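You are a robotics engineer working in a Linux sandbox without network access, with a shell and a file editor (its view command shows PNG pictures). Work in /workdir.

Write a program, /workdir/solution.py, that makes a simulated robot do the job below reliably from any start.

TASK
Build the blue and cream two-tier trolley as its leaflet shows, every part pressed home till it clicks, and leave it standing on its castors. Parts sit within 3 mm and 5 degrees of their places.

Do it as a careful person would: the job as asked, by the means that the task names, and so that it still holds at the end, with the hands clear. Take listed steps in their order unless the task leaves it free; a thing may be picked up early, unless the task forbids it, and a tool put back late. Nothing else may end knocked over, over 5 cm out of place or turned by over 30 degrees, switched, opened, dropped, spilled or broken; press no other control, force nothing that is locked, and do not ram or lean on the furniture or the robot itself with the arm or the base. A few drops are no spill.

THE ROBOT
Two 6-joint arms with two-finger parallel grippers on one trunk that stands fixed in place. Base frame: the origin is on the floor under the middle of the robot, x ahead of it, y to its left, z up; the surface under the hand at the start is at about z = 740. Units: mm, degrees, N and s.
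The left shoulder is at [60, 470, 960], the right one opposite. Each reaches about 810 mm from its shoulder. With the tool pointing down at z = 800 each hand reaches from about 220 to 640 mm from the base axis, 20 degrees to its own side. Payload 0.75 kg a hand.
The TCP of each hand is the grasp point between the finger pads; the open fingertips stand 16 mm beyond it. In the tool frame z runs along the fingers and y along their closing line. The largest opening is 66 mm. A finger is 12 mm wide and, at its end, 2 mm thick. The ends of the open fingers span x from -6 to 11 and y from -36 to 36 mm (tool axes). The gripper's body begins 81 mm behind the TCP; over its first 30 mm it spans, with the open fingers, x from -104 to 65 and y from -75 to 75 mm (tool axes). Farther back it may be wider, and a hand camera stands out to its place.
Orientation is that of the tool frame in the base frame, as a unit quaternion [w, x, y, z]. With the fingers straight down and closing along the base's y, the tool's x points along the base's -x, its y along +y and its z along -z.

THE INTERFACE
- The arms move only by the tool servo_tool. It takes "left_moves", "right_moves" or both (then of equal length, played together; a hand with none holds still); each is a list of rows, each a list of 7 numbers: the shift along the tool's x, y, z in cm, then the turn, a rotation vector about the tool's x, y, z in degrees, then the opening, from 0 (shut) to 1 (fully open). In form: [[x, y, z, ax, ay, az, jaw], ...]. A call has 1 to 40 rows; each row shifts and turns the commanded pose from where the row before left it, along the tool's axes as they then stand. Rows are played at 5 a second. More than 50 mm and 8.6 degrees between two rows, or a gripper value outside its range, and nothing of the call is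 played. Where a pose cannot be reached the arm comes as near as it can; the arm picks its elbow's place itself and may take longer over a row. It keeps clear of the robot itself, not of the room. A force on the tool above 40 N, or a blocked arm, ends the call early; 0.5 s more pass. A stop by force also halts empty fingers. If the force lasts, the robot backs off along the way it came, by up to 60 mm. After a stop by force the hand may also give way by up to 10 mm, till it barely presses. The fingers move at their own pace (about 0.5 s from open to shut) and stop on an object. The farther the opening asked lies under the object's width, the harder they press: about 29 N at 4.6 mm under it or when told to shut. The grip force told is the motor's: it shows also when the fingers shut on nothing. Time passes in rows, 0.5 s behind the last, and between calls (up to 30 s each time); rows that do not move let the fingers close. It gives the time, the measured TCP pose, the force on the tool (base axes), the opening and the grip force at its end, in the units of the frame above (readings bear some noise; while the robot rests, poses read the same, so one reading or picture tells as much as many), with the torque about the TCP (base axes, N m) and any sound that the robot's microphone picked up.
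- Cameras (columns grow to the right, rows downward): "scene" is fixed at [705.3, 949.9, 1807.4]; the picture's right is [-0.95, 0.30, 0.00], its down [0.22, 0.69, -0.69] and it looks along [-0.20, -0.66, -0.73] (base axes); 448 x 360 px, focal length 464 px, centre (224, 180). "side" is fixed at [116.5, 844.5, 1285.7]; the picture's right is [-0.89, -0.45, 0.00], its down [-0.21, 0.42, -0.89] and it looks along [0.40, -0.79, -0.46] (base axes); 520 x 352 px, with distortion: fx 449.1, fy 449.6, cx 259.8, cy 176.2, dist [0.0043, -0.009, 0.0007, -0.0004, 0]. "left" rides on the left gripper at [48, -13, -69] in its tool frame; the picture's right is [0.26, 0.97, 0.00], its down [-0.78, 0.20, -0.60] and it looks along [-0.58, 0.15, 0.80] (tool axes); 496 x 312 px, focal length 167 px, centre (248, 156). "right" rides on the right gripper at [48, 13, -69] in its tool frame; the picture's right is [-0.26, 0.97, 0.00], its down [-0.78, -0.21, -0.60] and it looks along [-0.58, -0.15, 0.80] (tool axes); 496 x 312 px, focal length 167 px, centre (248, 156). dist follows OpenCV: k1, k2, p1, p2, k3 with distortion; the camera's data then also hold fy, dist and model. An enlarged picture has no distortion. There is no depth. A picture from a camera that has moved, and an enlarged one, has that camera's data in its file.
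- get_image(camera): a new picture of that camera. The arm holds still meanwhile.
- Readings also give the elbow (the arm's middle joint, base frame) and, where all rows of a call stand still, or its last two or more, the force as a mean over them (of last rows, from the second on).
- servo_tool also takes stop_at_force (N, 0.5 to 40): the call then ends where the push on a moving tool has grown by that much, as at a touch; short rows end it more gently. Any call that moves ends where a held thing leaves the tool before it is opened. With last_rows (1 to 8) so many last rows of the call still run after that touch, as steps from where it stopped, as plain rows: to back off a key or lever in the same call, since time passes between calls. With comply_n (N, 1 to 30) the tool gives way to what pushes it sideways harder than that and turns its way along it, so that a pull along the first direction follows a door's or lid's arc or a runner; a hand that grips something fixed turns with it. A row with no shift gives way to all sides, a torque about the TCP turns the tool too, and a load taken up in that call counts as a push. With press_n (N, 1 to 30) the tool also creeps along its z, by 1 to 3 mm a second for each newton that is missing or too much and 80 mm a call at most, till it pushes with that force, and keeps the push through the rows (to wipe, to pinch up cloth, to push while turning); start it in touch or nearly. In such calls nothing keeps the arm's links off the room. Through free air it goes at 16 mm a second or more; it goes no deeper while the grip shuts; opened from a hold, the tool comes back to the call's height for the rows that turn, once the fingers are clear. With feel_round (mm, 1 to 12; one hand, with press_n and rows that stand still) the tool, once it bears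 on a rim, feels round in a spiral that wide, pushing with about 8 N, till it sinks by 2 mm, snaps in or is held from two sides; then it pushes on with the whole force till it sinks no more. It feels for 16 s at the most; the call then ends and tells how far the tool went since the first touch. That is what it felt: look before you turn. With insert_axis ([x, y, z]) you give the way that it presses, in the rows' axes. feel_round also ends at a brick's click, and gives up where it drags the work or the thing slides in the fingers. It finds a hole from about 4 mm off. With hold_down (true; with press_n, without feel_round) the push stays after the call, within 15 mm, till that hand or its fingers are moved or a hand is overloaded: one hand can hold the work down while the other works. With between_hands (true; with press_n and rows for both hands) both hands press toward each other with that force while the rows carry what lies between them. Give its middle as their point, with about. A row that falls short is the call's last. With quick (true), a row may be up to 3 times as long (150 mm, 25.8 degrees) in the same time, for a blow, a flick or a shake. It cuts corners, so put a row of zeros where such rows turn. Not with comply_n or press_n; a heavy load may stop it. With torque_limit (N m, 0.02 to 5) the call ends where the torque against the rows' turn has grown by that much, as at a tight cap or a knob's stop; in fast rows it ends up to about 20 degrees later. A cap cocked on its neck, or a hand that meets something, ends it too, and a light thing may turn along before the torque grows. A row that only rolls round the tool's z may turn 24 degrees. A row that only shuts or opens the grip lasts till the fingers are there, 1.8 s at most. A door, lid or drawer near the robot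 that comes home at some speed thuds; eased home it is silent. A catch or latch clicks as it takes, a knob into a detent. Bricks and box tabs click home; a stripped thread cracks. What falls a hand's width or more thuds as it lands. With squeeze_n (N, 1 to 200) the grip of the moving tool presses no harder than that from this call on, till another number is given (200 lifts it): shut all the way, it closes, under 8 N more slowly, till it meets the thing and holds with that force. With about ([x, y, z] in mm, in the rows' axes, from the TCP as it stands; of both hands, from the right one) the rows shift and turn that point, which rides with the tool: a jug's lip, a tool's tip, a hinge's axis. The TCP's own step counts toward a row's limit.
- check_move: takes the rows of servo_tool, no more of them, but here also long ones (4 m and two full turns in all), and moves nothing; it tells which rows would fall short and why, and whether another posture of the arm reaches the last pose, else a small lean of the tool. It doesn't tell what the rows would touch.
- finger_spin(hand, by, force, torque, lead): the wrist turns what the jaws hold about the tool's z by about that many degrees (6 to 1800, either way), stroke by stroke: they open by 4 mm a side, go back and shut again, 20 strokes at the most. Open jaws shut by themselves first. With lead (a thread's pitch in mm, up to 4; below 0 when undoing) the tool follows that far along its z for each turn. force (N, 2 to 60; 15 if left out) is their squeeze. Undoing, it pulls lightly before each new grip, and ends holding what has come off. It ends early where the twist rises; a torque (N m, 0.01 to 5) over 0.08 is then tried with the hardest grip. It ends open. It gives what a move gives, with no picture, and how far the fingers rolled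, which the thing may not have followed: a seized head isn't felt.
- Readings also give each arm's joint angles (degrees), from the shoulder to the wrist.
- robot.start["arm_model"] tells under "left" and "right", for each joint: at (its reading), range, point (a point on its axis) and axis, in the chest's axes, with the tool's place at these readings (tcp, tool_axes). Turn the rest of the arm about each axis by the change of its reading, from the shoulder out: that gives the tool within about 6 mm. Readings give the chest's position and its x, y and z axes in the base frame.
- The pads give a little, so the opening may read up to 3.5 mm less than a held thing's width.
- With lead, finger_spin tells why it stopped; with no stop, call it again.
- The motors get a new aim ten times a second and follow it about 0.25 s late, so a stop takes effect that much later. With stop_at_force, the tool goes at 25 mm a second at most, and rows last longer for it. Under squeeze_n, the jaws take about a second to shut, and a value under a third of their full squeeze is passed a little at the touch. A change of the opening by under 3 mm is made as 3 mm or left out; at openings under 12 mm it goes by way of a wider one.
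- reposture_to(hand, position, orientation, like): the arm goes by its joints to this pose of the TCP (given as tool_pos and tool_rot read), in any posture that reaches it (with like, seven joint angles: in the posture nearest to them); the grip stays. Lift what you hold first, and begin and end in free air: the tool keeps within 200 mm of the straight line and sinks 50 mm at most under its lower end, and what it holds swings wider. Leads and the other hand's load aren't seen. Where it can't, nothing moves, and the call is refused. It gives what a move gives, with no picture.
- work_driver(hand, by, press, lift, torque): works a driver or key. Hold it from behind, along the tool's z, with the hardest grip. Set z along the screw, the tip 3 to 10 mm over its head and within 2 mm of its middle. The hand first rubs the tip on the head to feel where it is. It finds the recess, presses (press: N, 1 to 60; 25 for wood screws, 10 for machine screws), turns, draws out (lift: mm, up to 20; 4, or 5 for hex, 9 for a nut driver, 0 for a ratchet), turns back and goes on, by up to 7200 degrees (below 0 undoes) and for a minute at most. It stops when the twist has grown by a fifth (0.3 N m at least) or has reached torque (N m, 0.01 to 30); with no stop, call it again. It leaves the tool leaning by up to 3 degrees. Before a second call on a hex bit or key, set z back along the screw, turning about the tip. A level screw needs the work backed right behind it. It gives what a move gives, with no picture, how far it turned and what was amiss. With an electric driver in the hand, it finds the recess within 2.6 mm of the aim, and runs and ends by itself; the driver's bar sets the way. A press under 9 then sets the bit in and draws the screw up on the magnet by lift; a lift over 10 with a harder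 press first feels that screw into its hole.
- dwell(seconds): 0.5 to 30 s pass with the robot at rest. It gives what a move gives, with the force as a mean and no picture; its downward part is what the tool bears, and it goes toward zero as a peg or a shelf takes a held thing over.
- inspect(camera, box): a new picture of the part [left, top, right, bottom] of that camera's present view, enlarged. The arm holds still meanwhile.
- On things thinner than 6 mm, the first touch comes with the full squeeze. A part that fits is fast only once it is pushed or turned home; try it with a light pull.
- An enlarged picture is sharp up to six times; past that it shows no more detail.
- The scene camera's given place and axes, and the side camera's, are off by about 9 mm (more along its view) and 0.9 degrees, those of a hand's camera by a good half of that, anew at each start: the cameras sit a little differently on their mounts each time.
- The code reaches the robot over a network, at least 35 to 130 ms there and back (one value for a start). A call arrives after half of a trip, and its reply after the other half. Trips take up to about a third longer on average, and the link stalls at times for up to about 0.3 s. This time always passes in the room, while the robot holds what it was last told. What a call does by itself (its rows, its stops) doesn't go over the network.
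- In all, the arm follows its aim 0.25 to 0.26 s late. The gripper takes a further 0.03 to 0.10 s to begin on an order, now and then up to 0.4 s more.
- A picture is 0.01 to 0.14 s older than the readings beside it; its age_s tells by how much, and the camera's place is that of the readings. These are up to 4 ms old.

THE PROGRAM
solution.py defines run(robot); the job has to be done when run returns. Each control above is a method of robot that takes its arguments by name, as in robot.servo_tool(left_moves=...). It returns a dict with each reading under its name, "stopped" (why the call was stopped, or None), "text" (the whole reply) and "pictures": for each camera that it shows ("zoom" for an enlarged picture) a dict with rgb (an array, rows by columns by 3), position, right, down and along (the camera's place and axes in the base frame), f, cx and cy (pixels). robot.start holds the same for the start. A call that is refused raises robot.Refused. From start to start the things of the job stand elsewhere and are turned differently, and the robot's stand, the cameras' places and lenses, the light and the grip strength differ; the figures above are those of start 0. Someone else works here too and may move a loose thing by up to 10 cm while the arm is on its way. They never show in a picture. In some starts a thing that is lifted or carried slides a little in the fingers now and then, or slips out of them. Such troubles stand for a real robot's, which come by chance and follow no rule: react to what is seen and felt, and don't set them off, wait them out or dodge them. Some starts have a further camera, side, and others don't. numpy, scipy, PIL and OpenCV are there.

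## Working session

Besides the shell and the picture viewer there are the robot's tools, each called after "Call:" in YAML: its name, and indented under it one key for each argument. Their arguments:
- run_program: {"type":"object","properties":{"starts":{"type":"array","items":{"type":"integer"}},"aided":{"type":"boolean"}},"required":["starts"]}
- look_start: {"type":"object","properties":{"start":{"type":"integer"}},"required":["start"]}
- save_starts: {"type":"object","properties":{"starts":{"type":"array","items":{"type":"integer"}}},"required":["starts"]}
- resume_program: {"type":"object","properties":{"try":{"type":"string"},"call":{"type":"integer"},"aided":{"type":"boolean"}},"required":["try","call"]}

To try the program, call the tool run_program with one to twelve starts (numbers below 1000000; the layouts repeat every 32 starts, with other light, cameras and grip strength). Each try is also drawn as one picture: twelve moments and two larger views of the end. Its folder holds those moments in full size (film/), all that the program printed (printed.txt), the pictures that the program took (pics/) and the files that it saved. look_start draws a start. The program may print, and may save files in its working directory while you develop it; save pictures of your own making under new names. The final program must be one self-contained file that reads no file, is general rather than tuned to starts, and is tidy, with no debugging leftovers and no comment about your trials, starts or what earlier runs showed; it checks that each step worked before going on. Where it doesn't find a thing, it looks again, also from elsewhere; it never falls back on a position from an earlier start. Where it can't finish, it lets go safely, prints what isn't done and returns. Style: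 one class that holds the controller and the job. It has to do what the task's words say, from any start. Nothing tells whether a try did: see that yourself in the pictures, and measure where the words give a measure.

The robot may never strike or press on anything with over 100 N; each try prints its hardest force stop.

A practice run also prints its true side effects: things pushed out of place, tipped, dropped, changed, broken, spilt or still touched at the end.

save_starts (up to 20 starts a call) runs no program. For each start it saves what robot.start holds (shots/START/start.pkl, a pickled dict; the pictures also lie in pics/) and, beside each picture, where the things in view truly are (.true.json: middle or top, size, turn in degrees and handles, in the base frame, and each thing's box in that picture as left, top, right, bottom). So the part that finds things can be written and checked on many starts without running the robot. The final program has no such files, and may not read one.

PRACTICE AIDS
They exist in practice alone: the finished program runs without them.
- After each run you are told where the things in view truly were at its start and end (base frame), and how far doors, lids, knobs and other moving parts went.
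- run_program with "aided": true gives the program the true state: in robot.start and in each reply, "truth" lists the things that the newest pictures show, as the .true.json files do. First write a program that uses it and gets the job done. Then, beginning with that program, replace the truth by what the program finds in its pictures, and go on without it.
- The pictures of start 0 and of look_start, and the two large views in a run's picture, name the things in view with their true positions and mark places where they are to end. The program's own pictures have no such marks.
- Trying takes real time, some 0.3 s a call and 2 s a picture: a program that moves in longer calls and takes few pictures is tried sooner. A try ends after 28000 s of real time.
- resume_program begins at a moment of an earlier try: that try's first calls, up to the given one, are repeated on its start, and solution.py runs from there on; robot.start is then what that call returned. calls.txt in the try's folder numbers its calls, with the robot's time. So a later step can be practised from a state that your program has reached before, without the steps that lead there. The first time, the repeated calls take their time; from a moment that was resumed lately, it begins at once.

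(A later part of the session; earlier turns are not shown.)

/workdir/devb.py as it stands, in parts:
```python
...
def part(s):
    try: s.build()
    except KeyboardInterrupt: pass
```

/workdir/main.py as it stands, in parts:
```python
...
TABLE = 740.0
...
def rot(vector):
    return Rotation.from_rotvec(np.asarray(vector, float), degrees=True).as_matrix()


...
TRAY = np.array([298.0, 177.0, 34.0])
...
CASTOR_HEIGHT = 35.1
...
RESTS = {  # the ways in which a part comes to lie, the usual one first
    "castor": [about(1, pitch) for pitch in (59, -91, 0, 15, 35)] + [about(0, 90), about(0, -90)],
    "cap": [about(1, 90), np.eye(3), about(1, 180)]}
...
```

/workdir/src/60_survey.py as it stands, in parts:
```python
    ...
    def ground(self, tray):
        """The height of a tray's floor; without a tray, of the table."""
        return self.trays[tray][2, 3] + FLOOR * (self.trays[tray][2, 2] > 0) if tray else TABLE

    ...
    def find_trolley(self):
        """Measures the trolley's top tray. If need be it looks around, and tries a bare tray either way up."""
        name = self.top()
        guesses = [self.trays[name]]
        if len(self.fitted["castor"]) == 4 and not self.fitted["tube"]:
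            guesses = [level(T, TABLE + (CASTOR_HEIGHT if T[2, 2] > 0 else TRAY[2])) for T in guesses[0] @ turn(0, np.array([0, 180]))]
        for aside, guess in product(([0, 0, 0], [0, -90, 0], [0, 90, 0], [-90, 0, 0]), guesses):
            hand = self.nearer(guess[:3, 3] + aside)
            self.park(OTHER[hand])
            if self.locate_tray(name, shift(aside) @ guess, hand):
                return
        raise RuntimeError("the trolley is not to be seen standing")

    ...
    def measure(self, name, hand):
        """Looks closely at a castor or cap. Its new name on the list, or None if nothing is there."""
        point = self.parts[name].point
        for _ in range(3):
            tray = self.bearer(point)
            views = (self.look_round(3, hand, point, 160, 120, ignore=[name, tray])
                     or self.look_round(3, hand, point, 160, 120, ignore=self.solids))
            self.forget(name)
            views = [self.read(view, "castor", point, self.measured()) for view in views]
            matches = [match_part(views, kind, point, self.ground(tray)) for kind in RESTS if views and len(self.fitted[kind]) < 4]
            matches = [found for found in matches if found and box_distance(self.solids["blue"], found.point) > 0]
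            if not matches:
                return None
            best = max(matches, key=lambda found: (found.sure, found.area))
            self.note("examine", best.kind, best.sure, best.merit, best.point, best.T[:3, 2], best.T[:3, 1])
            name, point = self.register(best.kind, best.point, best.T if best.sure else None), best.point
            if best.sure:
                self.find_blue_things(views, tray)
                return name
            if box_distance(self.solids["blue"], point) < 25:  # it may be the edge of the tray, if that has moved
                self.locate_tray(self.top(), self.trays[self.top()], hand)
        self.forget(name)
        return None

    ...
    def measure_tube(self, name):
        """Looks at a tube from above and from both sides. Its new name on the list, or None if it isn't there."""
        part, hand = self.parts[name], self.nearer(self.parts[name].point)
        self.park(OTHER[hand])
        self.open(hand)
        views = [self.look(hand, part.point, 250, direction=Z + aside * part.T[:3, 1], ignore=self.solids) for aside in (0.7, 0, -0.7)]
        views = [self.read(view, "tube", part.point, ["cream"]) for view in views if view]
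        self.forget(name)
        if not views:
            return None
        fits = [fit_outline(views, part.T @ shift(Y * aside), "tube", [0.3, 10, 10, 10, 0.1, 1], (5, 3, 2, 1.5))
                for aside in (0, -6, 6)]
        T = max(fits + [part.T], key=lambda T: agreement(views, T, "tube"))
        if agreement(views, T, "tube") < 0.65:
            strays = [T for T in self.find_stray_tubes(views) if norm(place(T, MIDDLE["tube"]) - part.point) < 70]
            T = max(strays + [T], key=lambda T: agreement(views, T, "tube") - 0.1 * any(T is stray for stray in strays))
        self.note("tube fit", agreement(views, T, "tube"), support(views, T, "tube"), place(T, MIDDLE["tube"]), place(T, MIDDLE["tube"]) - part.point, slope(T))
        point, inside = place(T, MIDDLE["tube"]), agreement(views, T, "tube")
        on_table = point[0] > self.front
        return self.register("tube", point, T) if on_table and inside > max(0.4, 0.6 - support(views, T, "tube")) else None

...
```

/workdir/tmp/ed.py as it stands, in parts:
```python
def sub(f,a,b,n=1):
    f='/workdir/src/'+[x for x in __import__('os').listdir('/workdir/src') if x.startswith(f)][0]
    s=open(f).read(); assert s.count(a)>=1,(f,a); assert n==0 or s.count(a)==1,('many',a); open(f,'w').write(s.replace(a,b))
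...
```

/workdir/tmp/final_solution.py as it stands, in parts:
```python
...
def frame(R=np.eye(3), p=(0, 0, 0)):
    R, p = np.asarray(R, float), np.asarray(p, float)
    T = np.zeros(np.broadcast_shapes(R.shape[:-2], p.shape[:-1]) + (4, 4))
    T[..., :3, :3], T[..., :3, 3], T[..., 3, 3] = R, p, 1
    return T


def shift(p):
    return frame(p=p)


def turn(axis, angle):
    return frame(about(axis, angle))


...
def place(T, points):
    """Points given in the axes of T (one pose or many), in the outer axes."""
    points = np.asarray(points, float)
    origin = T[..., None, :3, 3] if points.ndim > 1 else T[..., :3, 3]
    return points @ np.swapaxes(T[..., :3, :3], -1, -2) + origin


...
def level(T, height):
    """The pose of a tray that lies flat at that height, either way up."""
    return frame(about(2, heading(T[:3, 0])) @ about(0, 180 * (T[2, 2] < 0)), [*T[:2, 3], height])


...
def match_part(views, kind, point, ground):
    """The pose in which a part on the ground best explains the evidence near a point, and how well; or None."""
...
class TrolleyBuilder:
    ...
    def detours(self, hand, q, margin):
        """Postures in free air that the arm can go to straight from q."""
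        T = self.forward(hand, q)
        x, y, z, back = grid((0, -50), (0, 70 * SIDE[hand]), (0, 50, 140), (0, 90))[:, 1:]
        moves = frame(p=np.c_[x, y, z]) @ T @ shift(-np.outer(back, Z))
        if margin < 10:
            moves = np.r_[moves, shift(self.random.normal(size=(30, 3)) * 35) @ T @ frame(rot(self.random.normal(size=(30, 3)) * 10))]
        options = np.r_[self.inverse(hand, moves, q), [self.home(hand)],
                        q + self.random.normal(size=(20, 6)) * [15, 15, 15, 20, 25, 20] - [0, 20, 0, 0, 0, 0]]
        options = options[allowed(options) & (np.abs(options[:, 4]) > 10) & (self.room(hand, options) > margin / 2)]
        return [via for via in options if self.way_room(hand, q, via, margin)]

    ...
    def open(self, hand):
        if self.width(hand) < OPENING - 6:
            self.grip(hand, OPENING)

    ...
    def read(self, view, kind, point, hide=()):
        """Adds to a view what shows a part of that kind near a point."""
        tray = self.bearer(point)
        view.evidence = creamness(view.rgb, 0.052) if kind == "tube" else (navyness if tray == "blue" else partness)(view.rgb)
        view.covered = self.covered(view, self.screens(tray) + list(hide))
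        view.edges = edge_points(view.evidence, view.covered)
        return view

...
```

```bash
cd /workdir && sed -n 400,835p tmp/final_solution.py
```

```text
BLOCKS = {"cap strip": (50, (200, 44, 14)), "castor block": (60, (236, 56, 22))}  # hole pitch, size
FAINT = 0.3  # the sharpness of an edge that is barely to be seen
TRAY_BLUE = np.array([0.70, 1, 1.22])
FINGER = ((18, -4, 11, 4), (-30, -20, 21, 24), (-50, -26, 33, 31), (-75, -32, 33, 38))  # z, x range, thickness
CALIBRATION_VIEWS = (  # yaw, tilt and roll of the left tool, and the camera's distance
    (0, 0, 0, 230), (10, 25, -30, 260), (-30, 30, 40, 210), (-45, 45, 0, 300), (-50, 80, 25, 260),
    (-85, 70, -50, 250), (-80, 25, 20, 200), (-140, 10, 0, 240), (-100, -15, 0, 170), (-60, 0, 60, 280),
    (-40, 15, -70, 170), (-10, 50, 60, 220))


def part_box(kind, T):
    points = np.vstack(SHAPES[kind])
    return box(T @ shift((points.min(0) + points.max(0)) / 2), np.ptp(points, axis=0) - 2)


def corners(solid, margin=0):
    return place(solid.T, grid((1, -1), (1, -1), (1, -1)).T * (solid.half + margin))


def paint(image, pixels, value=1):
    """Fills the convex hull of the pixels."""
    hull = cv2.convexHull(np.round((np.clip(pixels, -4000, 4000) - 0.5) * 8).astype(np.int32))
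    cv2.fillConvexPoly(image, hull, value, shift=3)


def hues(rgb, blur=0.8):
    """Red over green and green over blue, as logarithms, and the brightness."""
    light = np.log(cv2.GaussianBlur(rgb.astype(np.float32), (0, 0), blur) + 4)
    return light[..., 0] - light[..., 1], light[..., 1] - light[..., 2], np.exp(light[..., 1])


def blueness(rgb):
    """From -1 on wood, paper and cream plastic to 1 on blue plastic."""
    red, green, _ = hues(rgb)
    return np.clip(-(red + green + 0.12) / 0.12, -1, 1)


def partness(rgb):
    """Like blueness, but it takes in the castors' dark grey hubs and cuts edges in their middle."""
    r, g, b = cv2.split(cv2.GaussianBlur(rgb.astype(np.float32), (0, 0), 0.9))
    share = np.interp(r, [60, 110], [0.82, 1.05]).astype(np.float32)
    return np.clip((b - share * r - 2) / (0.1 * r + 4), -1, 1)


def navyness(rgb):
    """From -1 on the blue tray, whose blue is greenish, to 1 on the castors."""
    r, g, b = cv2.split(cv2.GaussianBlur(rgb.astype(np.float32), (0, 0), 1.2))
    return np.clip((b - g - 0.92 * np.abs(g - r) - 1.5) / (0.02 * g + 0.7), -1, 1)


def creamness(rgb, gap=0.08):
    """From -1 on wood and blue plastic to 1 on cream plastic, which is at least by the gap less red than the wood."""
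    red, green, light = hues(rgb)
    wood = min(np.median(np.r_[red[red > 0.14], 0.2]), 0.23)
    return np.clip(np.minimum((wood - gap - red) / 0.06, np.maximum((green - 0.07) / 0.06, (light - 235) / 10)), -1, 1)


def bar(length, width, yaw, reach, at=(0, 0)):
    """A square picture, reach pixels from middle to edge, of a turned rectangle."""
    u, v = np.meshgrid(*[np.arange(-reach, reach + 1)] * 2)
    p = np.stack([u, v], -1) @ about(2, yaw)[:2, :2] - at
    return np.clip(np.array([length, width]) / 2 + 0.5 - np.abs(p), 0, 1).prod(-1).astype(np.float32)


def best_turns(image, kernel, yaws):
    """The best response of a turned kernel at each pixel, and the yaw that gives it."""
    responses = np.array([cv2.filter2D(image, -1, kernel(yaw), borderType=cv2.BORDER_CONSTANT) for yaw in yaws])
    return responses.max(0), np.asarray(yaws)[responses.argmax(0)]


def edge_points(evidence, covered):
    """Points, finer than a pixel, where the evidence changes its sign."""
    contours, _ = cv2.findContours((evidence > 0).astype(np.uint8), cv2.RETR_LIST, cv2.CHAIN_APPROX_NONE)
    u, v = np.vstack([c[::3, 0] for c in contours if len(c) > 60] + [np.zeros((0, 2), int)]).T
    blocked = cv2.dilate(np.pad(covered[1:-1, 1:-1], 1, constant_values=True).astype(np.uint8), np.ones((7, 7)))
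    u, v = u[blocked[v, u] == 0], v[blocked[v, u] == 0]
    slope = np.c_[cv2.Sobel(evidence, -1, 1, 0)[v, u], cv2.Sobel(evidence, -1, 0, 1)[v, u]] / 8
    steep = norm(slope)[:, None] + 1e-6
    return np.c_[u, v] + 0.5 - slope / steep * np.clip(evidence[v, u, None] / steep, 0, 1)


def outline_distance(view, T, shape, pixels):
    """How far the pixels lie outside the outline of a shape, in mm at the shape."""
    distances = []
    for piece in shape:
        hull = cv2.convexHull(project(view, place(T, piece)).astype(np.float32))[:, 0].astype(float)
        edges = np.roll(hull, -1, 0) - hull
        long = norm(edges) > 0.05
        normals = unit(edges[long]) @ [[0, -1], [1, 0]]
        distances.append((pixels @ normals.T - (hull[long] * normals).sum(1)).max(1))
    return np.min(distances, 0) * place(inv(view.T), place(T, shape[-1].mean(0)))[2] / view.f


def fit_outline(views, T, kind, prior, reach=(3, 2, 1.2, 0.8)):
    """Moves a part, from T, until its outline lies on the edges in the views.

    The prior weighs turns about and shifts along the part's own axes.
    """
    def pose(x):
        return T @ shift(MIDDLE[kind]) @ twist(x) @ shift(-MIDDLE[kind])

    x = np.zeros(6)
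    for limit in reach:
        near = [v.edges[np.abs(outline_distance(v, pose(x), SHAPES[kind], v.edges)) < 1.5 * limit] for v in views]
        x = fit(lambda x: np.concatenate([outline_distance(v, pose(x), SHAPES[kind], p) for v, p in zip(views, near)]),
                x, prior, [limit, limit], step=0.05)
    return pose(x)


def agreement(views, T, kind):
    """The mean evidence inside the outline of a part, over the views."""
    total, area = 0.0, 1.0
    for view in views:
        inside = np.zeros(view.evidence.shape, np.uint8)
        for piece in SHAPES[kind]:
            paint(inside, project(view, place(T, piece)))
        total += view.evidence[(inside > 0) & ~view.covered].sum()
        area += ((inside > 0) & ~view.covered).sum()
    return total / area


def contour(view, T, kind):
    """Points of a part, in its own axes, that make its outline in a view, and the outline's normals there."""
    points, normals = [], []
    for piece in SHAPES[kind]:
        ends = piece[cv2.convexHull(project(view, place(T, piece)).astype(np.float32), returnPoints=False)[:, 0]]
        for a, b in zip(ends, np.roll(ends, -1, 0)):
            points += list(np.linspace(a, b, int(norm(b - a) / 2) + 1, endpoint=False))
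            normal = unit(np.diff(project(view, place(T, [a, b])), axis=0)[0]) @ [[0, -1], [1, 0]]
            normals += [normal] * (len(points) - len(normals))
    pixels = project(view, place(T, points))
    u, v = np.clip(pixels, 0, np.array(view.covered.shape[::-1]) - 1).astype(int).T
    seen = (outline_distance(view, T, SHAPES[kind], pixels) > -0.2) & ~view.covered[v, u] & (norm(pixels - np.c_[u, v]) < 2)
    return np.array(points)[seen], np.array(normals)[seen]


def support(views, T, kind):
    """The share of a part's outline that runs along edges in the views."""
    near = [False]
    for view in views:
        pixels = project(view, place(T, contour(view, T, kind)[0]))
        near += list(cKDTree(view.edges).query(pixels)[0] * norm(T[:3, 3] - view.T[:3, 3]) / view.f < 1.5)
    return np.mean(near)


def sharpness(view, points, normals, blur):
    """For rows of points: how much each looks like an edge with that normal in the picture, and how much like clutter."""
    sigma = blur * view.f / norm(points[len(points) // 2].reshape(-1, 3).mean(0) - view.T[:3, 3])
    r, g, b = cv2.split(cv2.GaussianBlur(np.log(view.rgb + 10, dtype=np.float32), (0, 0), sigma) * np.float32(sigma / 8))
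    image, pixels = cv2.merge([g, 3 * (r - g), 3 * (g - b)]), (project(view, points) - 0.5).astype(np.float32)
    dx, dy, seen = (cv2.remap(layer, pixels.reshape(len(points), -1, 2), None, cv2.INTER_LINEAR).reshape(*points.shape[:-1], -1)
                    for layer in (cv2.Sobel(image, -1, 1, 0), cv2.Sobel(image, -1, 0, 1), np.float32(~view.covered)))
    across, along = (norm(dx * n[..., :1] + dy * n[..., 1:]) for n in (normals, normals @ [[0, -1], [1, 0]]))
    return (np.where(seen[..., 0] > 0.5, np.maximum(across - 1.5 * along, 0) / (across + 0.03), FAINT),
            np.where(seen[..., 0] > 0.5, along / (along + 0.03), FAINT / 2))


def contrast(view, T, kind, poses, blur):
    """For each of the poses, which lie near T: how sharply the picture changes across the part's outline."""
    points, normals = contour(view, T, kind)
    return sharpness(view, place(poses, points), normals, blur)[0] if len(points) else np.zeros((len(poses), 1))


def track(views, T, kind, plane):
    """Finds a part that may have slid or pivoted from T in the x-z plane of a frame of its own; with a score."""
    for blur, step, counts in ((0.7, 1, (11, 0, 11, 4)), (0.4, 0.5, (3, 3, 3, 2)), (0.25, 0.2, (2, 2, 2, 2))):
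        x, y, z, pivot = step * grid(*(range(-n, n + 1) for n in counts))
        poses = T @ plane @ frame(about(1, 3 * pivot), np.c_[x, y, z]) @ inv(plane)
        score = np.hstack([contrast(view, T, kind, poses, blur) for view in views]).mean(1)
        best = np.argmax(score - (x ** 2 + z ** 2 + 4 * pivot ** 2 + 20 * y ** 2) / 4000)
        T = poses[best]
    return T, score[best]


def track_tube(views, T, grip):
    """Finds the low end of a tube that may have moved a little from T in fingers at the pose grip; with a score.

    First comes the axis, with sharp edges beside it and no clutter between them, and then the end along it.
    """
    def facing(view):
        sight = T[:3, 3] - view.T[:3, 3]
        across = unit(np.cross(T[:3, 2], sight))
        normal = unit(np.diff(project(view, T[:3, 3] + np.outer([0, 1], across)), axis=0)[0])
        return across, np.cross(across, T[:3, 2]) * np.sign(sight @ T[:3, 2]), normal

    held, poses = (inv(T) @ grip)[2, 3], T @ turn(2, heading((inv(T) @ grip)[:3, 1]) - 90)
    top, tip, aside = grid(range(-3, 4), np.arange(-12, 12.1, 0.5), np.arange(-2.5, 2.6, 0.5))
    poses = poses @ frame(about(1, np.degrees((top - tip) / held)), np.c_[tip, aside, 0 * tip])
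    axes, score = place(poses, np.outer(np.linspace(6, max(held, 40), 24), Z)), -top ** 2 / 300 - tip ** 2 / 3000 - aside ** 2 / 150
    for view in views:
        across, _, normal = facing(view)
        edge, clutter = sharpness(view, axes[:, :, None] + np.outer([-6.1, 6.1, -4.5, -2, 2, 4.5], across), normal, 0.35)
        score += (edge[..., :2].mean((1, 2)) - clutter[..., 2:].mean((1, 2))) / len(views)
    T, ends = poses[score.argmax()], np.arange(30, -30.1, -0.5)
    axis, total = place(T, np.outer(ends, Z))[:, None], -(ends / 25) ** 2
    for view in views:
        across, away, normal = facing(view)
        rim = 6.1 * about(2, np.linspace(30, 150, 9))[:, :2, 0] @ [across, away]
        normals = unit(np.gradient(project(view, T[:3, 3] + rim), axis=0)) @ [[0, -1], [1, 0]]
        total += np.cumsum(sharpness(view, axis + np.outer([-6.1, 6.1], across), normal, 0.35)[0].mean(1) - FAINT) / 2
        total += 18 * sharpness(view, axis + rim, normals, 0.35)[0].mean(1)
    return T @ shift(Z * ends[total.argmax()]), score.max() + FAINT / 2


def slipped(view, T, grip):
    """How far a tube has slid from T through fingers at the pose grip, and its pose then."""
    deeper, pivot = grid((-3, -1.5, 0, 1.5, 3), range(-55, 56))
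    play, held, found = grip @ frame(about(1, pivot), np.outer(deeper, Z)) @ inv(grip), (inv(T) @ grip)[2, 3], []
    for slide in (s for s in range(-180, 181, 10) if 0 < held - s < TUBE_LENGTH):
        start = T @ shift(Z * slide)
        scores = (contrast(view, start, "tube", play @ start, 1) - 0.2).sum(1)
        found.append((scores.max() - abs(slide) / 15, slide, play[scores.argmax()] @ start))
    return max(found, key=lambda option: option[0])[1:]


def swivel(views, seat):
    """The angle by which a fitted castor is turned from the pose seat."""
    angles, play = np.arange(-180, 180, 10), shift(grid(*[(-1, 0, 1)] * 3).T)
    scores = [np.hstack([contrast(view, T, "castor", play @ T, 0.7) for view in views]).mean(1).max()
              for T in seat @ turn(2, angles)]
    return angles[np.argmax(scores + 0.03 * (np.abs(angles) < 25))]


def find_rod(points, worth, random):
    """The pose of a tube along the line that gathers most worth among the points; or None."""
    def gathered(middle, axis):
        along = (points - middle) @ axis
        return (norm(points - middle) ** 2 - along ** 2 < 8 ** 2) & (np.abs(along) < 0.6 * TUBE_LENGTH)

    pairs = points[random.integers(len(points), size=(3000, 2))] if len(points) > 100 else []
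    lines = [((a + b) / 2, unit(b - a)) for a, b in pairs if 90 < norm(b - a) < TUBE_LENGTH][:200]
    if not lines:
        return None
    middle, axis = max(lines, key=lambda line: worth[gathered(*line)].sum())
    for _ in range(4):
        near = gathered(middle, axis)
        middle = np.average(points[near], 0, worth[near])
        axis = np.linalg.eigh(np.cov(points[near].T, aweights=worth[near]))[1][:, 2]
        along = (points[near] - middle) @ axis
        middle = middle + axis * np.percentile(along, [2, 98]).mean()
    if len(np.unique(along // 5)) * 5 < 0.55 * TUBE_LENGTH:
        return None
    for height in TABLE + np.array(TUBE_HEIGHTS):
        if abs(middle[2] - height) < 4 and abs(axis[2]) < 0.07:
            middle[2], axis[2] = height, 0
    return upright(np.cross(Z, axis), middle) @ turn(1, np.degrees(np.arccos(axis[2]))) @ shift(-MIDDLE["tube"])


def match_part(views, kind, point, ground):
    """The pose in which a part on the ground best explains the evidence near a point, and how well; or None."""
    plane, reach, play = shift([*point[:2], ground + 12]), 48, 24
    maps = []
    for view in views:
        evidence = Record(**{**vars(view), "rgb": np.where(view.covered, 0, view.evidence).astype(np.float32)})
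        image, seen = rectify(evidence, plane, (reach + play, reach + play), 1)
        maps.append(image * seen)

    def match(R):
        T, score = frame(R) @ shift(-MIDDLE[kind]), 0
        T = shift([*point[:2], ground - place(T, np.vstack(SHAPES[kind]))[:, 2].min()]) @ T
        for view, image in zip(views, maps):
            shadow, eye = np.zeros((2 * reach, 2 * reach), np.float32), view.T[:3, 3] - plane[:3, 3]
            for piece in SHAPES[kind]:
                rays = place(T, piece) - view.T[:3, 3]
                paint(shadow, (eye - rays * eye[2] / rays[:, 2:])[:, :2] + reach + 0.5)
            score = score + cv2.matchTemplate(image, shadow, cv2.TM_CCORR) / len(views)
        _, top, _, at = cv2.minMaxLoc(score)
        return top, shift([at[0] - play, at[1] - play, 0]) @ T

    matches = [(*max(map(match, about(2, np.arange(0, 360, 10)) @ rest), key=lambda found: found[0]), 0.1 * (i > 0))
               for i, rest in enumerate(RESTS[kind])]
    matches.sort(key=lambda found: -found[0])
    fits = []
    for area, resting, rarity in matches[:3]:
        if area > max(100, 0.75 * matches[0][0]):
            T = fit_outline(views, resting, kind, [0.03] * 3 + [0.1] * 3)
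            inside, outline = agreement(views, T, kind), support(views, T, kind)
            merit = outline + (inside + area / matches[0][0]) / 2 - rarity - abs(slope(T) - slope(resting)) / 200
            fits.append(Record(kind=kind, T=T, point=place(T, MIDDLE[kind]), area=area, merit=merit,
                               sure=inside > 0.5 and outline > 0.6))
    return max(fits, key=lambda found: found.merit, default=None)


# ---------------------------------------------------------------- ways to hold things

PAD = np.array([3.5, 0, 16])  # the middle of the fingertips' edge, in the tool's axes
HOLDS = {  # the opening for each hold, and the widths that it may read
    "wheel": (36, 17, 38), "disc": (44, 17, 40), "stem": (24, 9, 16), "hood": (50, 27.4, 32.6), "cap": (27, 14.5, 19.5), "tube": (26, 5.5, 14),
    "wall": (24, 0.7, 5), "lump": (33, 9, 28), "fitted castor": (50, 19.5, 25)}
GENTLE = {"disc": 9, "lump": 9}  # the squeeze for holds from which a part might shoot out
KINDS = {"wheel": "castor", "disc": "castor", "stem": "castor", "hood": "castor", "cap": "cap", "lump": "cap", "tube": "tube"}
LOADS = {  # spheres (x, y, z, radius) that cover what a hand carries
    "wheel": [[0, 0, 0, 39]], "disc": [[-9, 0, 12, 29]], "castor": [[5, 0, 28, 28]],
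    "cap": [[0, 0, 12, 14]], "lump": [[0, 0, 9, 15]],
    "tube": [[0, 0, z, 11] for z in range(6, 180, 14)],
    "wall": grid(np.linspace(-136, 136, 9), np.linspace(-75, 75, 5), [17], [27]).T}
LYING = {"castor": (25, -31, -15), "cap": (22, 25, 0), "tube": (95, 10, -35)}  # half length; a grip's pitch and place
DROPS = np.array([0, 4, 8, 16, 32])  # from how high a part may be let go
SEAT = {"castor": 15, "cap": 9, "tube": 16}
ENTERED = {"castor": 6.5, "cap": 4.5, "tube": 4.5}  # the depth that shows a peg to be in its socket
FIRM_HOOK = np.array([  # a peg's way into a socket: ahead, up, its lean, and the force
    [-4, 9, 16, 0], [-4, 4, 16, 0], [-4, 1, 16, 1], [-4, -0.5, 16, 3], [-1, -1, 16, 4], [2, -1.5, 16, 4],
    [5, -2, 16, 4], [7, -2, 16, 4], [7, -2.5, 12, 4], [6, -3, 8, 4], [5, -4, 4, 4], [4, -5, 0, 4], [3, -7, 0, 4]])
LIGHT_HOOK = np.array([  # the same for a trolley that rolls away
    [-3, 10, 24, 0], [-3, 6, 24, 0], [-3, 3, 24, 0], [-3, 0.5, 24, 0], [-2, -1, 24, 0], [0, -1.5, 24, 0],
    [2, -2, 24, 0], [3, -2, 24, 0], [3, -3, 19, 0], [3, -4, 14, 0], [2.5, -5, 9, 0], [2, -6, 4, 0], [1.5, -8, 0, 0]])
CAP_HOOK = np.array([
    [-3, 10, 22, 0], [-3, 6, 22, 0], [-3, 3, 22, 0], [-3, 0.5, 22, 1], [-2, -1, 22, 2], [0, -1.5, 22, 2.5], [2, -2, 22, 2.5],
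    [3, -2, 22, 2.5], [3, -3, 17, 2.5], [3, -4, 12, 2.5], [3, -5, 8, 2.5], [3, -6, 4, 2.5], [3, -8, 0, 2.5]])
TRAY_LANDING = np.array([[1.5, -6.5, 3, 0], [1, -7, 2, 0], [0.5, -7.5, 1, 0], [0, -8, 0, 0], [0, -11, 0, 0]])
TUBE_TOP = TRAY[2] - SEAT["tube"] + TUBE_LENGTH  # above the blue tray's underside
STOREY = TUBE_TOP - 15
FITTED = {  # the tray that takes each kind of part, and the height and size of a box round the fitted part
    "castor": ("blue", -18, [44, 44, 35]), "tube": ("blue", 105, [16, 16, 182]), "cap": ("cream", 40, [18, 18, 13])}
HOOKS = {"castor": FIRM_HOOK, "tube": LIGHT_HOOK, "cap": CAP_HOOK}
PUSHES = {"castor": (9, 16, 22, 27), "tube": (9, 14, 18, 22), "cap": (9, 13, 17), "tray": (9, 14, 18, 22)}
YAWS = np.arange(0, 360, 15)


def upright(across, origin):
    """The frame with z up whose y lies along a level direction."""
    return frame(about(2, heading(across) - 90), origin)


def fingers(pitch, flip, tips):
    """The tool pitched about y, with the middle of its fingertips at a point."""
    return frame(about(1, pitch) @ pointing(flip, 0), tips) @ shift(-PAD)


def slope(T):
    return np.degrees(np.arcsin(np.clip(T[2, 2], -1, 1)))


def tube_grips(along, pitch, flip, depth):
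    """Tool poses, in a tube's axes, that come from its x side and lean toward its upper end."""
    return shift(np.multiply.outer(along, Z)) @ turn(1, 90) @ fingers(-pitch, flip, -np.multiply.outer(depth, Z))


def grasps(hold, T, ground):
    """Tool poses that take a part from the ground by a hold, their costs, and the part's pose in the tool.

    A castor that is held by its wheel swings freely; its pose is then that of its axle, with z along the tool.
    A part that is taken anyhow, as a lump or disc, has the pose of the ground under it.
    """
    if hold == "wheel":
        pitch, flip, yaw, roll, depth = grid(range(-50, 51, 10), (0, 180), (0, -12, 12, -24, 24), (0, -8, 8, -16, 16), (10, 2, -5))
        grip = fingers(0, flip, -np.outer(depth, Z))
        poses = upright(T[:3, 1], place(T, AXLE)) @ turn(2, yaw) @ turn(0, roll) @ turn(1, pitch) @ grip
        return poses, np.abs(yaw) + 1.5 * np.abs(roll) + pitch ** 2 / 80 + 3 * (10 - depth), inv(grip)
    if hold == "tube":
        end, along, pitch, flip, roll = grid((0, 1), (50, 57, 64, 75), (0, 10, 20, 30), (0, 180), (0, -15, 15))
        lying = (upright(np.cross(Z, T[:3, 2]), T[:3, 3]) @ turn(1, 90 - slope(T)) @ turn(2, 180)
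                 @ np.array([np.eye(4), END_FOR_END])[end.astype(int)])
        height = lying[:, 2, 3] + along * lying[:, 2, 2] - ground
        depth = np.minimum(height - 1.5 - pitch / 10 - np.abs(roll) / 5, 9)
        grips = tube_grips(along, pitch, flip, depth)
        poses = lying @ turn(2, roll) @ grips
        return poses, along / 2 + np.abs(roll) - pitch + 12 * (9 - depth), inv(grips)
    if hold in ("lump", "disc"):
        centre, yaws = (MIDDLE["cap"], range(-90, 90, 10)) if hold == "lump" else (AXLE, range(-45, 46, 15))
        yaw, pitch, flip, roll = grid(yaws, range(-55, 56, 5), (0, 180), (0, -10, 10, -20, 20))
        lying, height = upright(np.cross(Z, T[:3, :3] @ centre), place(T, centre)), place(T, centre)[2] - ground
        depth = min(height - 2, 10) - np.abs(pitch) / 12 - np.abs(roll) * HOLDS[hold][0] / 125
        poses = lying @ turn(2, yaw) @ turn(0, roll) @ fingers(pitch, flip, -np.outer(depth, Z))
        cost = (60 + 30 * np.abs(np.sin(np.radians(2 * yaw))) + np.abs(yaw) / 6 + np.abs(pitch) / 3 + 2 * np.abs(roll)
                + (hold == "disc") * (40 + roll ** 2 / 5))
        return poses, np.where(depth > 0, cost, np.inf), inv(poses) @ lying @ shift(-Z * height)
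    pitch, flip, yaw, roll = grid(range(-45, 51, 5), (0, 180), (0, -6, 6), (0, -6, 6))
    lean, tilt = np.radians(pitch + slope(T)), np.radians(pitch)
    if hold == "stem":
        along = 13.5 - 6.5 / np.cos(lean) - 4.8 * np.maximum(np.tan(lean), 0)
        cost = np.where(np.abs(pitch + slope(T) + 5) < 21, (pitch + slope(T)) ** 2 / 20, np.inf)
    else:
        along, cost = 10.7 + 6 * np.abs(np.cos(lean)) + 6 * max(T[2, 2], 0), 0 * pitch
    points = place(T, np.outer(along, Z))
    depth = np.minimum(points[:, 2] - ground - 1.2 - 6 * np.abs(np.sin(tilt)) - np.abs(roll) / 4, 6)
    sideways = -depth * np.tan(tilt) * (hold == "stem")
    grip = fingers(pitch, flip, np.c_[sideways, 0 * depth, -depth])
    poses = upright(np.cross(Z, T[:3, 2]), points) @ turn(2, yaw) @ turn(0, roll) @ grip
    cost = cost + 2 * np.abs(yaw) + 2 * np.abs(roll) + np.where(depth < 1.5, np.inf, 0)
    return poses, cost, inv(grip) @ turn(1, 90 - slope(T)) @ shift(-np.outer(along, Z))


def lowering(hold, inside):
    """Ways, in poses of a held part, that lay it down at the origin, and their costs."""
    if hold == "wheel":
        pitch = np.arange(-45, 46, 15)
        path = np.array([[-30, 0, 70], [-30, 0, 41], [-10, 0, 30], [7, 0, 20], [15, 0, 17.3]])
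        return shift(path) @ turn(1, pitch)[:, None], pitch ** 2 / 80
    if hold in ("lump", "disc"):
        return shift(np.add.outer(DROPS, [50, 15, 2.5])[..., None] * Z), 20 * DROPS
    lying = about(1, 90) @ about(2, -heading(inside[2, :3]))
    turns = {"stem": [about(1, 59), about(1, 75)], "cap": about(1, np.array([90, 80, 100, 65, 115])),
             "tube": [lying], "hood": [about(2, 90) @ about(0, 45), about(2, -90) @ about(0, -45)]}[hold]
    turns, extra = [*turns, pointing(0, 0) @ inside[:3, :3]], np.r_[5 * np.arange(len(turns)), 200]
    index, drop = grid(range(len(turns)), DROPS).astype(int)
    T = frame(np.array(turns)[index]) @ shift(-MIDDLE[KINDS[hold]])
    lift = drop - place(T, np.vstack(SHAPES[KINDS[hold]]))[..., 2].min(1)
    return shift(np.add.outer(lift, [50, 15, 1.5])[..., None] * Z) @ T[:, None], extra[index] + 20 * drop


def near_socket(hand):
    """The socket of the upturned tray that lies nearest to a hand."""
    return SOCKETS[1 if hand == "left" else 3]


def tray_walls(T):
    """The four walls of a tray, as solids."""
    return {f"wall {i}": box(T @ turn(2, 90 * i) @ shift([WALLS[i % 2], 0, TRAY[2] / 2]), [3, TRAY[1 - i % 2], TRAY[2]])
            for i in range(4)}


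def wall_grips(x, y, pitch, flip):
    """Tool poses, in a tray's axes, that pinch the wall at (x, y) from the open side."""
    return frame(about(2, np.where(np.abs(y) < WALLS[1], 90, 0)), np.stack([x, y, 0 * x], -1)) @ fingers(pitch, flip, Z * 12)


def long_wall_grips():
    """Wall grips at the middle of a tray's long side, and their costs."""
    pitch, flip = grid(range(-40, 41, 5), (0, 180))
    return wall_grips(-11 * np.tan(np.radians(pitch)), 0 * pitch + WALLS[1], pitch, flip), np.abs(pitch) / 3


HOOD_GRIPS = np.array([shift([8.3, 0, 30]) @ turn(0, lean) @ turn(2, flip) @ fingers(0, 0, -Z * 7)
                       for lean, flip in product((0, 15, -15, 30, -30), (90, -90))])


def approach(poses, back=(55, 20, 0)):
    """Ways that lead along the tool to the poses."""
    return poses[..., None, :, :] @ shift(-np.outer(back, Z))


class TrolleyBuilder:
    """The controller of both arms and the job."""

    def __init__(self, robot):
```

```bash
cd /workdir && cat > tmp/lint.py <<'E'
import ast,sys,re,collections
src=open(sys.argv[1]).read(); tree=ast.parse(src)
loads=collections.Counter()
for n in ast.walk(tree):
    if isinstance(n,ast.Name) and isinstance(n.ctx,ast.Load): loads[n.id]+=1
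    if isinstance(n,ast.Attribute) and isinstance(n.ctx,ast.Load): loads[n.attr]+=1
for n in ast.walk(tree):
    if isinstance(n,ast.FunctionDef):
        if not loads[n.name] and n.name not in('run','__init__'): print('unused def',n.name)
        st={m.id for m in ast.walk(n) if isinstance(m,ast.Name) and isinstance(m.ctx,ast.Store)}|{a.arg for a in n.args.args}
        ld={m.id for m in ast.walk(n) if isinstance(m,ast.Name) and isinstance(m.ctx,ast.Load)}
        if st-ld-{'_','self'}: print('unused local',n.name,st-ld-{'_','self'})
    if isinstance(n,ast.Attribute) and isinstance(n.ctx,ast.Store) and not loads[n.attr]: print('unused attr',n.attr,n.lineno)
    if isinstance(n,ast.Call) and isinstance(n.func,ast.Name) and n.func.id=='Record':
        for k in n.keywords:
            if k.arg and not loads[k.arg]: print('unused field',k.arg,n.lineno)
for n in tree.body:
    if isinstance(n,ast.Assign):
        for m in ast.walk(n):
            if isinstance(m,ast.Name) and isinstance(m.ctx,ast.Store) and not loads[m.id]: print('unused const',m.id)
for i,l in enumerate(src.split('\n'),1):
    if len(l)>130: print('long',i,len(l),l.strip()[:70])
print('classes',[n.name for n in ast.walk(tree) if isinstance(n,ast.ClassDef)])
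print([l.strip() for l in src.split('\n') if re.search(r'print\(|open\(|import ',l)])
E
python3 tmp/lint.py tmp/final_solution.py; grep -n "#" tmp/final_solution.py | grep -v -- "-----" | cut -c1-190
```

```text
unused local partness {'g'}
long 588 132 axes, score = place(poses, np.outer(np.linspace(6, max(held, 40), 24),
long 687 143 "wheel": (36, 17, 38), "disc": (44, 17, 40), "stem": (24, 9, 16), "hoo
long 745 131 pitch, flip, yaw, roll, depth = grid(range(-50, 51, 10), (0, 180), (0,
long 939 134 moves = np.r_[moves, shift(self.random.normal(size=(30, 3)) * 35) @ T 
long 1582 135 guesses = [level(T, TABLE + (CASTOR_HEIGHT if T[2, 2] > 0 else TRAY[2]
long 1609 131 matches = [match_part(views, kind, point, self.ground(tray)) for kind 
long 1664 135 views = [self.look(hand, part.point, 250, direction=Z + aside * part.T
classes ['TrolleyBuilder']
['from itertools import product', 'from types import SimpleNamespace as Record', 'import cv2', 'import numpy as np', 'from scipy.spatial import cKDTree', 'from scipy.spatial.transform import Rotation', 'self.open(hand)', 'def open(self, hand):', 'self.open(hand)', 'print(f"Trouble: {trouble}.")', 'print(f"Not done: {\', \'.join(step[0] for step in steps)}." if steps else "The trolley is built.")']
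133:SAG = np.array([0, 0.158, 0.17, 1.3, 1.1, 0])            # degrees per N m of own weight
134:GIVE = np.array([1.33, 0.21, 0.23, 3.0, 1.3, 3.0])       # degrees per N m of load
135:FRICTION = np.array([0.22, 0.25, 0.27, 0.1, 0.07, 0.26])  # degrees by which a joint trails,
136:DRAG = np.array([0, 0.064, 0.055, 0, 0, 0])               # and how many more per N m
137:STILL = np.array([0.015, 0.015, 0.025, 0.03, 0.02, 0.1])  # steps too small to turn a joint round for
138:REACH = 596.0  # of the wrist
141:PLATFORM = (410, 2000, 1690)  # what the arms stand on, as a box round the origin
248:# A tray's frame lies in the middle of its underside: x along it, z toward its rim.
251:FLOOR = 2.5  # where the pattern seems to lie when it is seen from the open side
378:# A part's frame lies at the end that goes into a socket, z along the part. A castor's wheel
379:# trails toward x and turns about y. Shapes are lists of convex pieces.
397:RESTS = {  # the ways in which a part comes to lie, the usual one first
400:BLOCKS = {"cap strip": (50, (200, 44, 14)), "castor block": (60, (236, 56, 22))}  # hole pitch, size
401:FAINT = 0.3  # the sharpness of an edge that is barely to be seen
403:FINGER = ((18, -4, 11, 4), (-30, -20, 21, 24), (-50, -26, 33, 31), (-75, -32, 33, 38))  # z, x range, thickness
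404:CALIBRATION_VIEWS = (  # yaw, tilt and roll of the left tool, and the camera's distance
685:PAD = np.array([3.5, 0, 16])  # the middle of the fingertips' edge, in the tool's axes
686:HOLDS = {  # the opening for each hold, and the widths that it may read
689:GENTLE = {"disc": 9, "lump": 9}  # the squeeze for holds from which a part might shoot out
691:LOADS = {  # spheres (x, y, z, radius) that cover what a hand carries
696:LYING = {"castor": (25, -31, -15), "cap": (22, 25, 0), "tube": (95, 10, -35)}  # half length; a grip's pitch and place
697:DROPS = np.array([0, 4, 8, 16, 32])  # from how high a part may be let go
699:ENTERED = {"castor": 6.5, "cap": 4.5, "tube": 4.5}  # the depth that shows a peg to be in its socket
700:FIRM_HOOK = np.array([  # a peg's way into a socket: ahead, up, its lean, and the force
703:LIGHT_HOOK = np.array([  # the same for a trolley that rolls away
710:TUBE_TOP = TRAY[2] - SEAT["tube"] + TUBE_LENGTH  # above the blue tray's underside
712:FITTED = {  # the tray that takes each kind of part, and the height and size of a box round the fitted part
849:        self.front, self.left, self.spots = None, None, None  # the table's edges, and places well within them
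850:        self.relays, self.awkward = [], []  # where parts were laid down, and where they could not be reached
851:        self.misses = []  # where a hold failed, and which
1618:            if box_distance(self.solids["blue"], point) < 25:  # it may be the edge of the tray, if that has moved
1737:        if then is not None and hold == "cap":  # level fingers would land on the rim before the cap is home
```

```bash
cd /workdir && ./py - <<'E'
from ed import *
sub('30','''    axes, score = place(poses, np.outer(np.linspace(6, max(held, 40), 24), Z)), -top ** 2 / 300 - tip ** 2 / 3000 - aside ** 2 / 150
''','''    axes = place(poses, np.outer(np.linspace(6, max(held, 40), 24), Z))
    score = -top ** 2 / 300 - tip ** 2 / 3000 - aside ** 2 / 150
''')
sub('30','''"hood": (50, 27.4, 32.6), "cap": (27, 14.5, 19.5), "tube": (26, 5.5, 14),
    "wall": (24, 0.7, 5), "lump": (33, 9, 28), "fitted castor": (50, 19.5, 25)}''','''"hood": (50, 27.4, 32.6),
    "fitted castor": (50, 19.5, 25), "cap": (27, 14.5, 19.5), "lump": (33, 9, 28), "tube": (26, 5.5, 14),
    "wall": (24, 0.7, 5)}''')
sub('30','''(0, -12, 12, -24, 24), (0, -8, 8, -16, 16), (10, 2, -5))''','''(0, -12, 12, -24, 24),
                                             (0, -8, 8, -16, 16), (10, 2, -5))''')
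sub('30','''    r, g, b = cv2.split(cv2.GaussianBlur(rgb.astype(np.float32), (0, 0), 0.9))''','''    r, _, b = cv2.split(cv2.GaussianBlur(rgb.astype(np.float32), (0, 0), 0.9))''')
sub('50','''            moves = np.r_[moves, shift(self.random.normal(size=(30, 3)) * 35) @ T @ frame(rot(self.random.normal(size=(30, 3)) * 10))]
''','''            shifts, turns = self.random.normal(size=(2, 30, 3))
            moves = np.r_[moves, shift(35 * shifts) @ T @ frame(rot(10 * turns))]
''')
sub('60','''            guesses = [level(T, TABLE + (CASTOR_HEIGHT if T[2, 2] > 0 else TRAY[2])) for T in guesses[0] @ turn(0, np.array([0, 180]))]
''','''            guesses = [level(T, TABLE + (CASTOR_HEIGHT if T[2, 2] > 0 else TRAY[2]))
                       for T in guesses[0] @ turn(0, np.array([0, 180]))]
''')
sub('60','''            matches = [match_part(views, kind, point, self.ground(tray)) for kind in RESTS if views and len(self.fitted[kind]) < 4]
''','''            matches = [match_part(views, kind, point, self.ground(tray))
                       for kind in RESTS if views and len(self.fitted[kind]) < 4]
''')
sub('60','''direction=Z + aside * part.T[:3, 1], ignore=self.solids) for aside in (0.7, 0, -0.7)]''','''direction=Z + aside * part.T[:3, 1], ignore=self.solids)
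                 for aside in (0.7, 0, -0.7)]''')
E
sed -i 's/self\.open(hand)/self.open_hand(hand)/; s/def open(self, hand)/def open_hand(self, hand)/' src/60_survey.py && grep -n "\.open(" src/*.py devb.py tmp/*.py | grep -v "np\.\|Image\." | head; ./mk.sh && python3 final.py && python3 tmp/lint.py solution.py && cp -r src src_070 && cp solution.py tmp/solution_070.py
```

```text
tmp/final_solution.py:1348:            self.open(hand)
tmp/final_solution.py:1663:        self.open(hand)
2504 lines, longest 130
classes ['TrolleyBuilder']
['from itertools import product', 'from types import SimpleNamespace as Record', 'import cv2', 'import numpy as np', 'from scipy.spatial import cKDTree', 'from scipy.spatial.transform import Rotation', 'print(f"Trouble: {trouble}.")', 'print(f"Not done: {\', \'.join(step[0] for step in steps)}." if steps else "The trolley is built.")']
```

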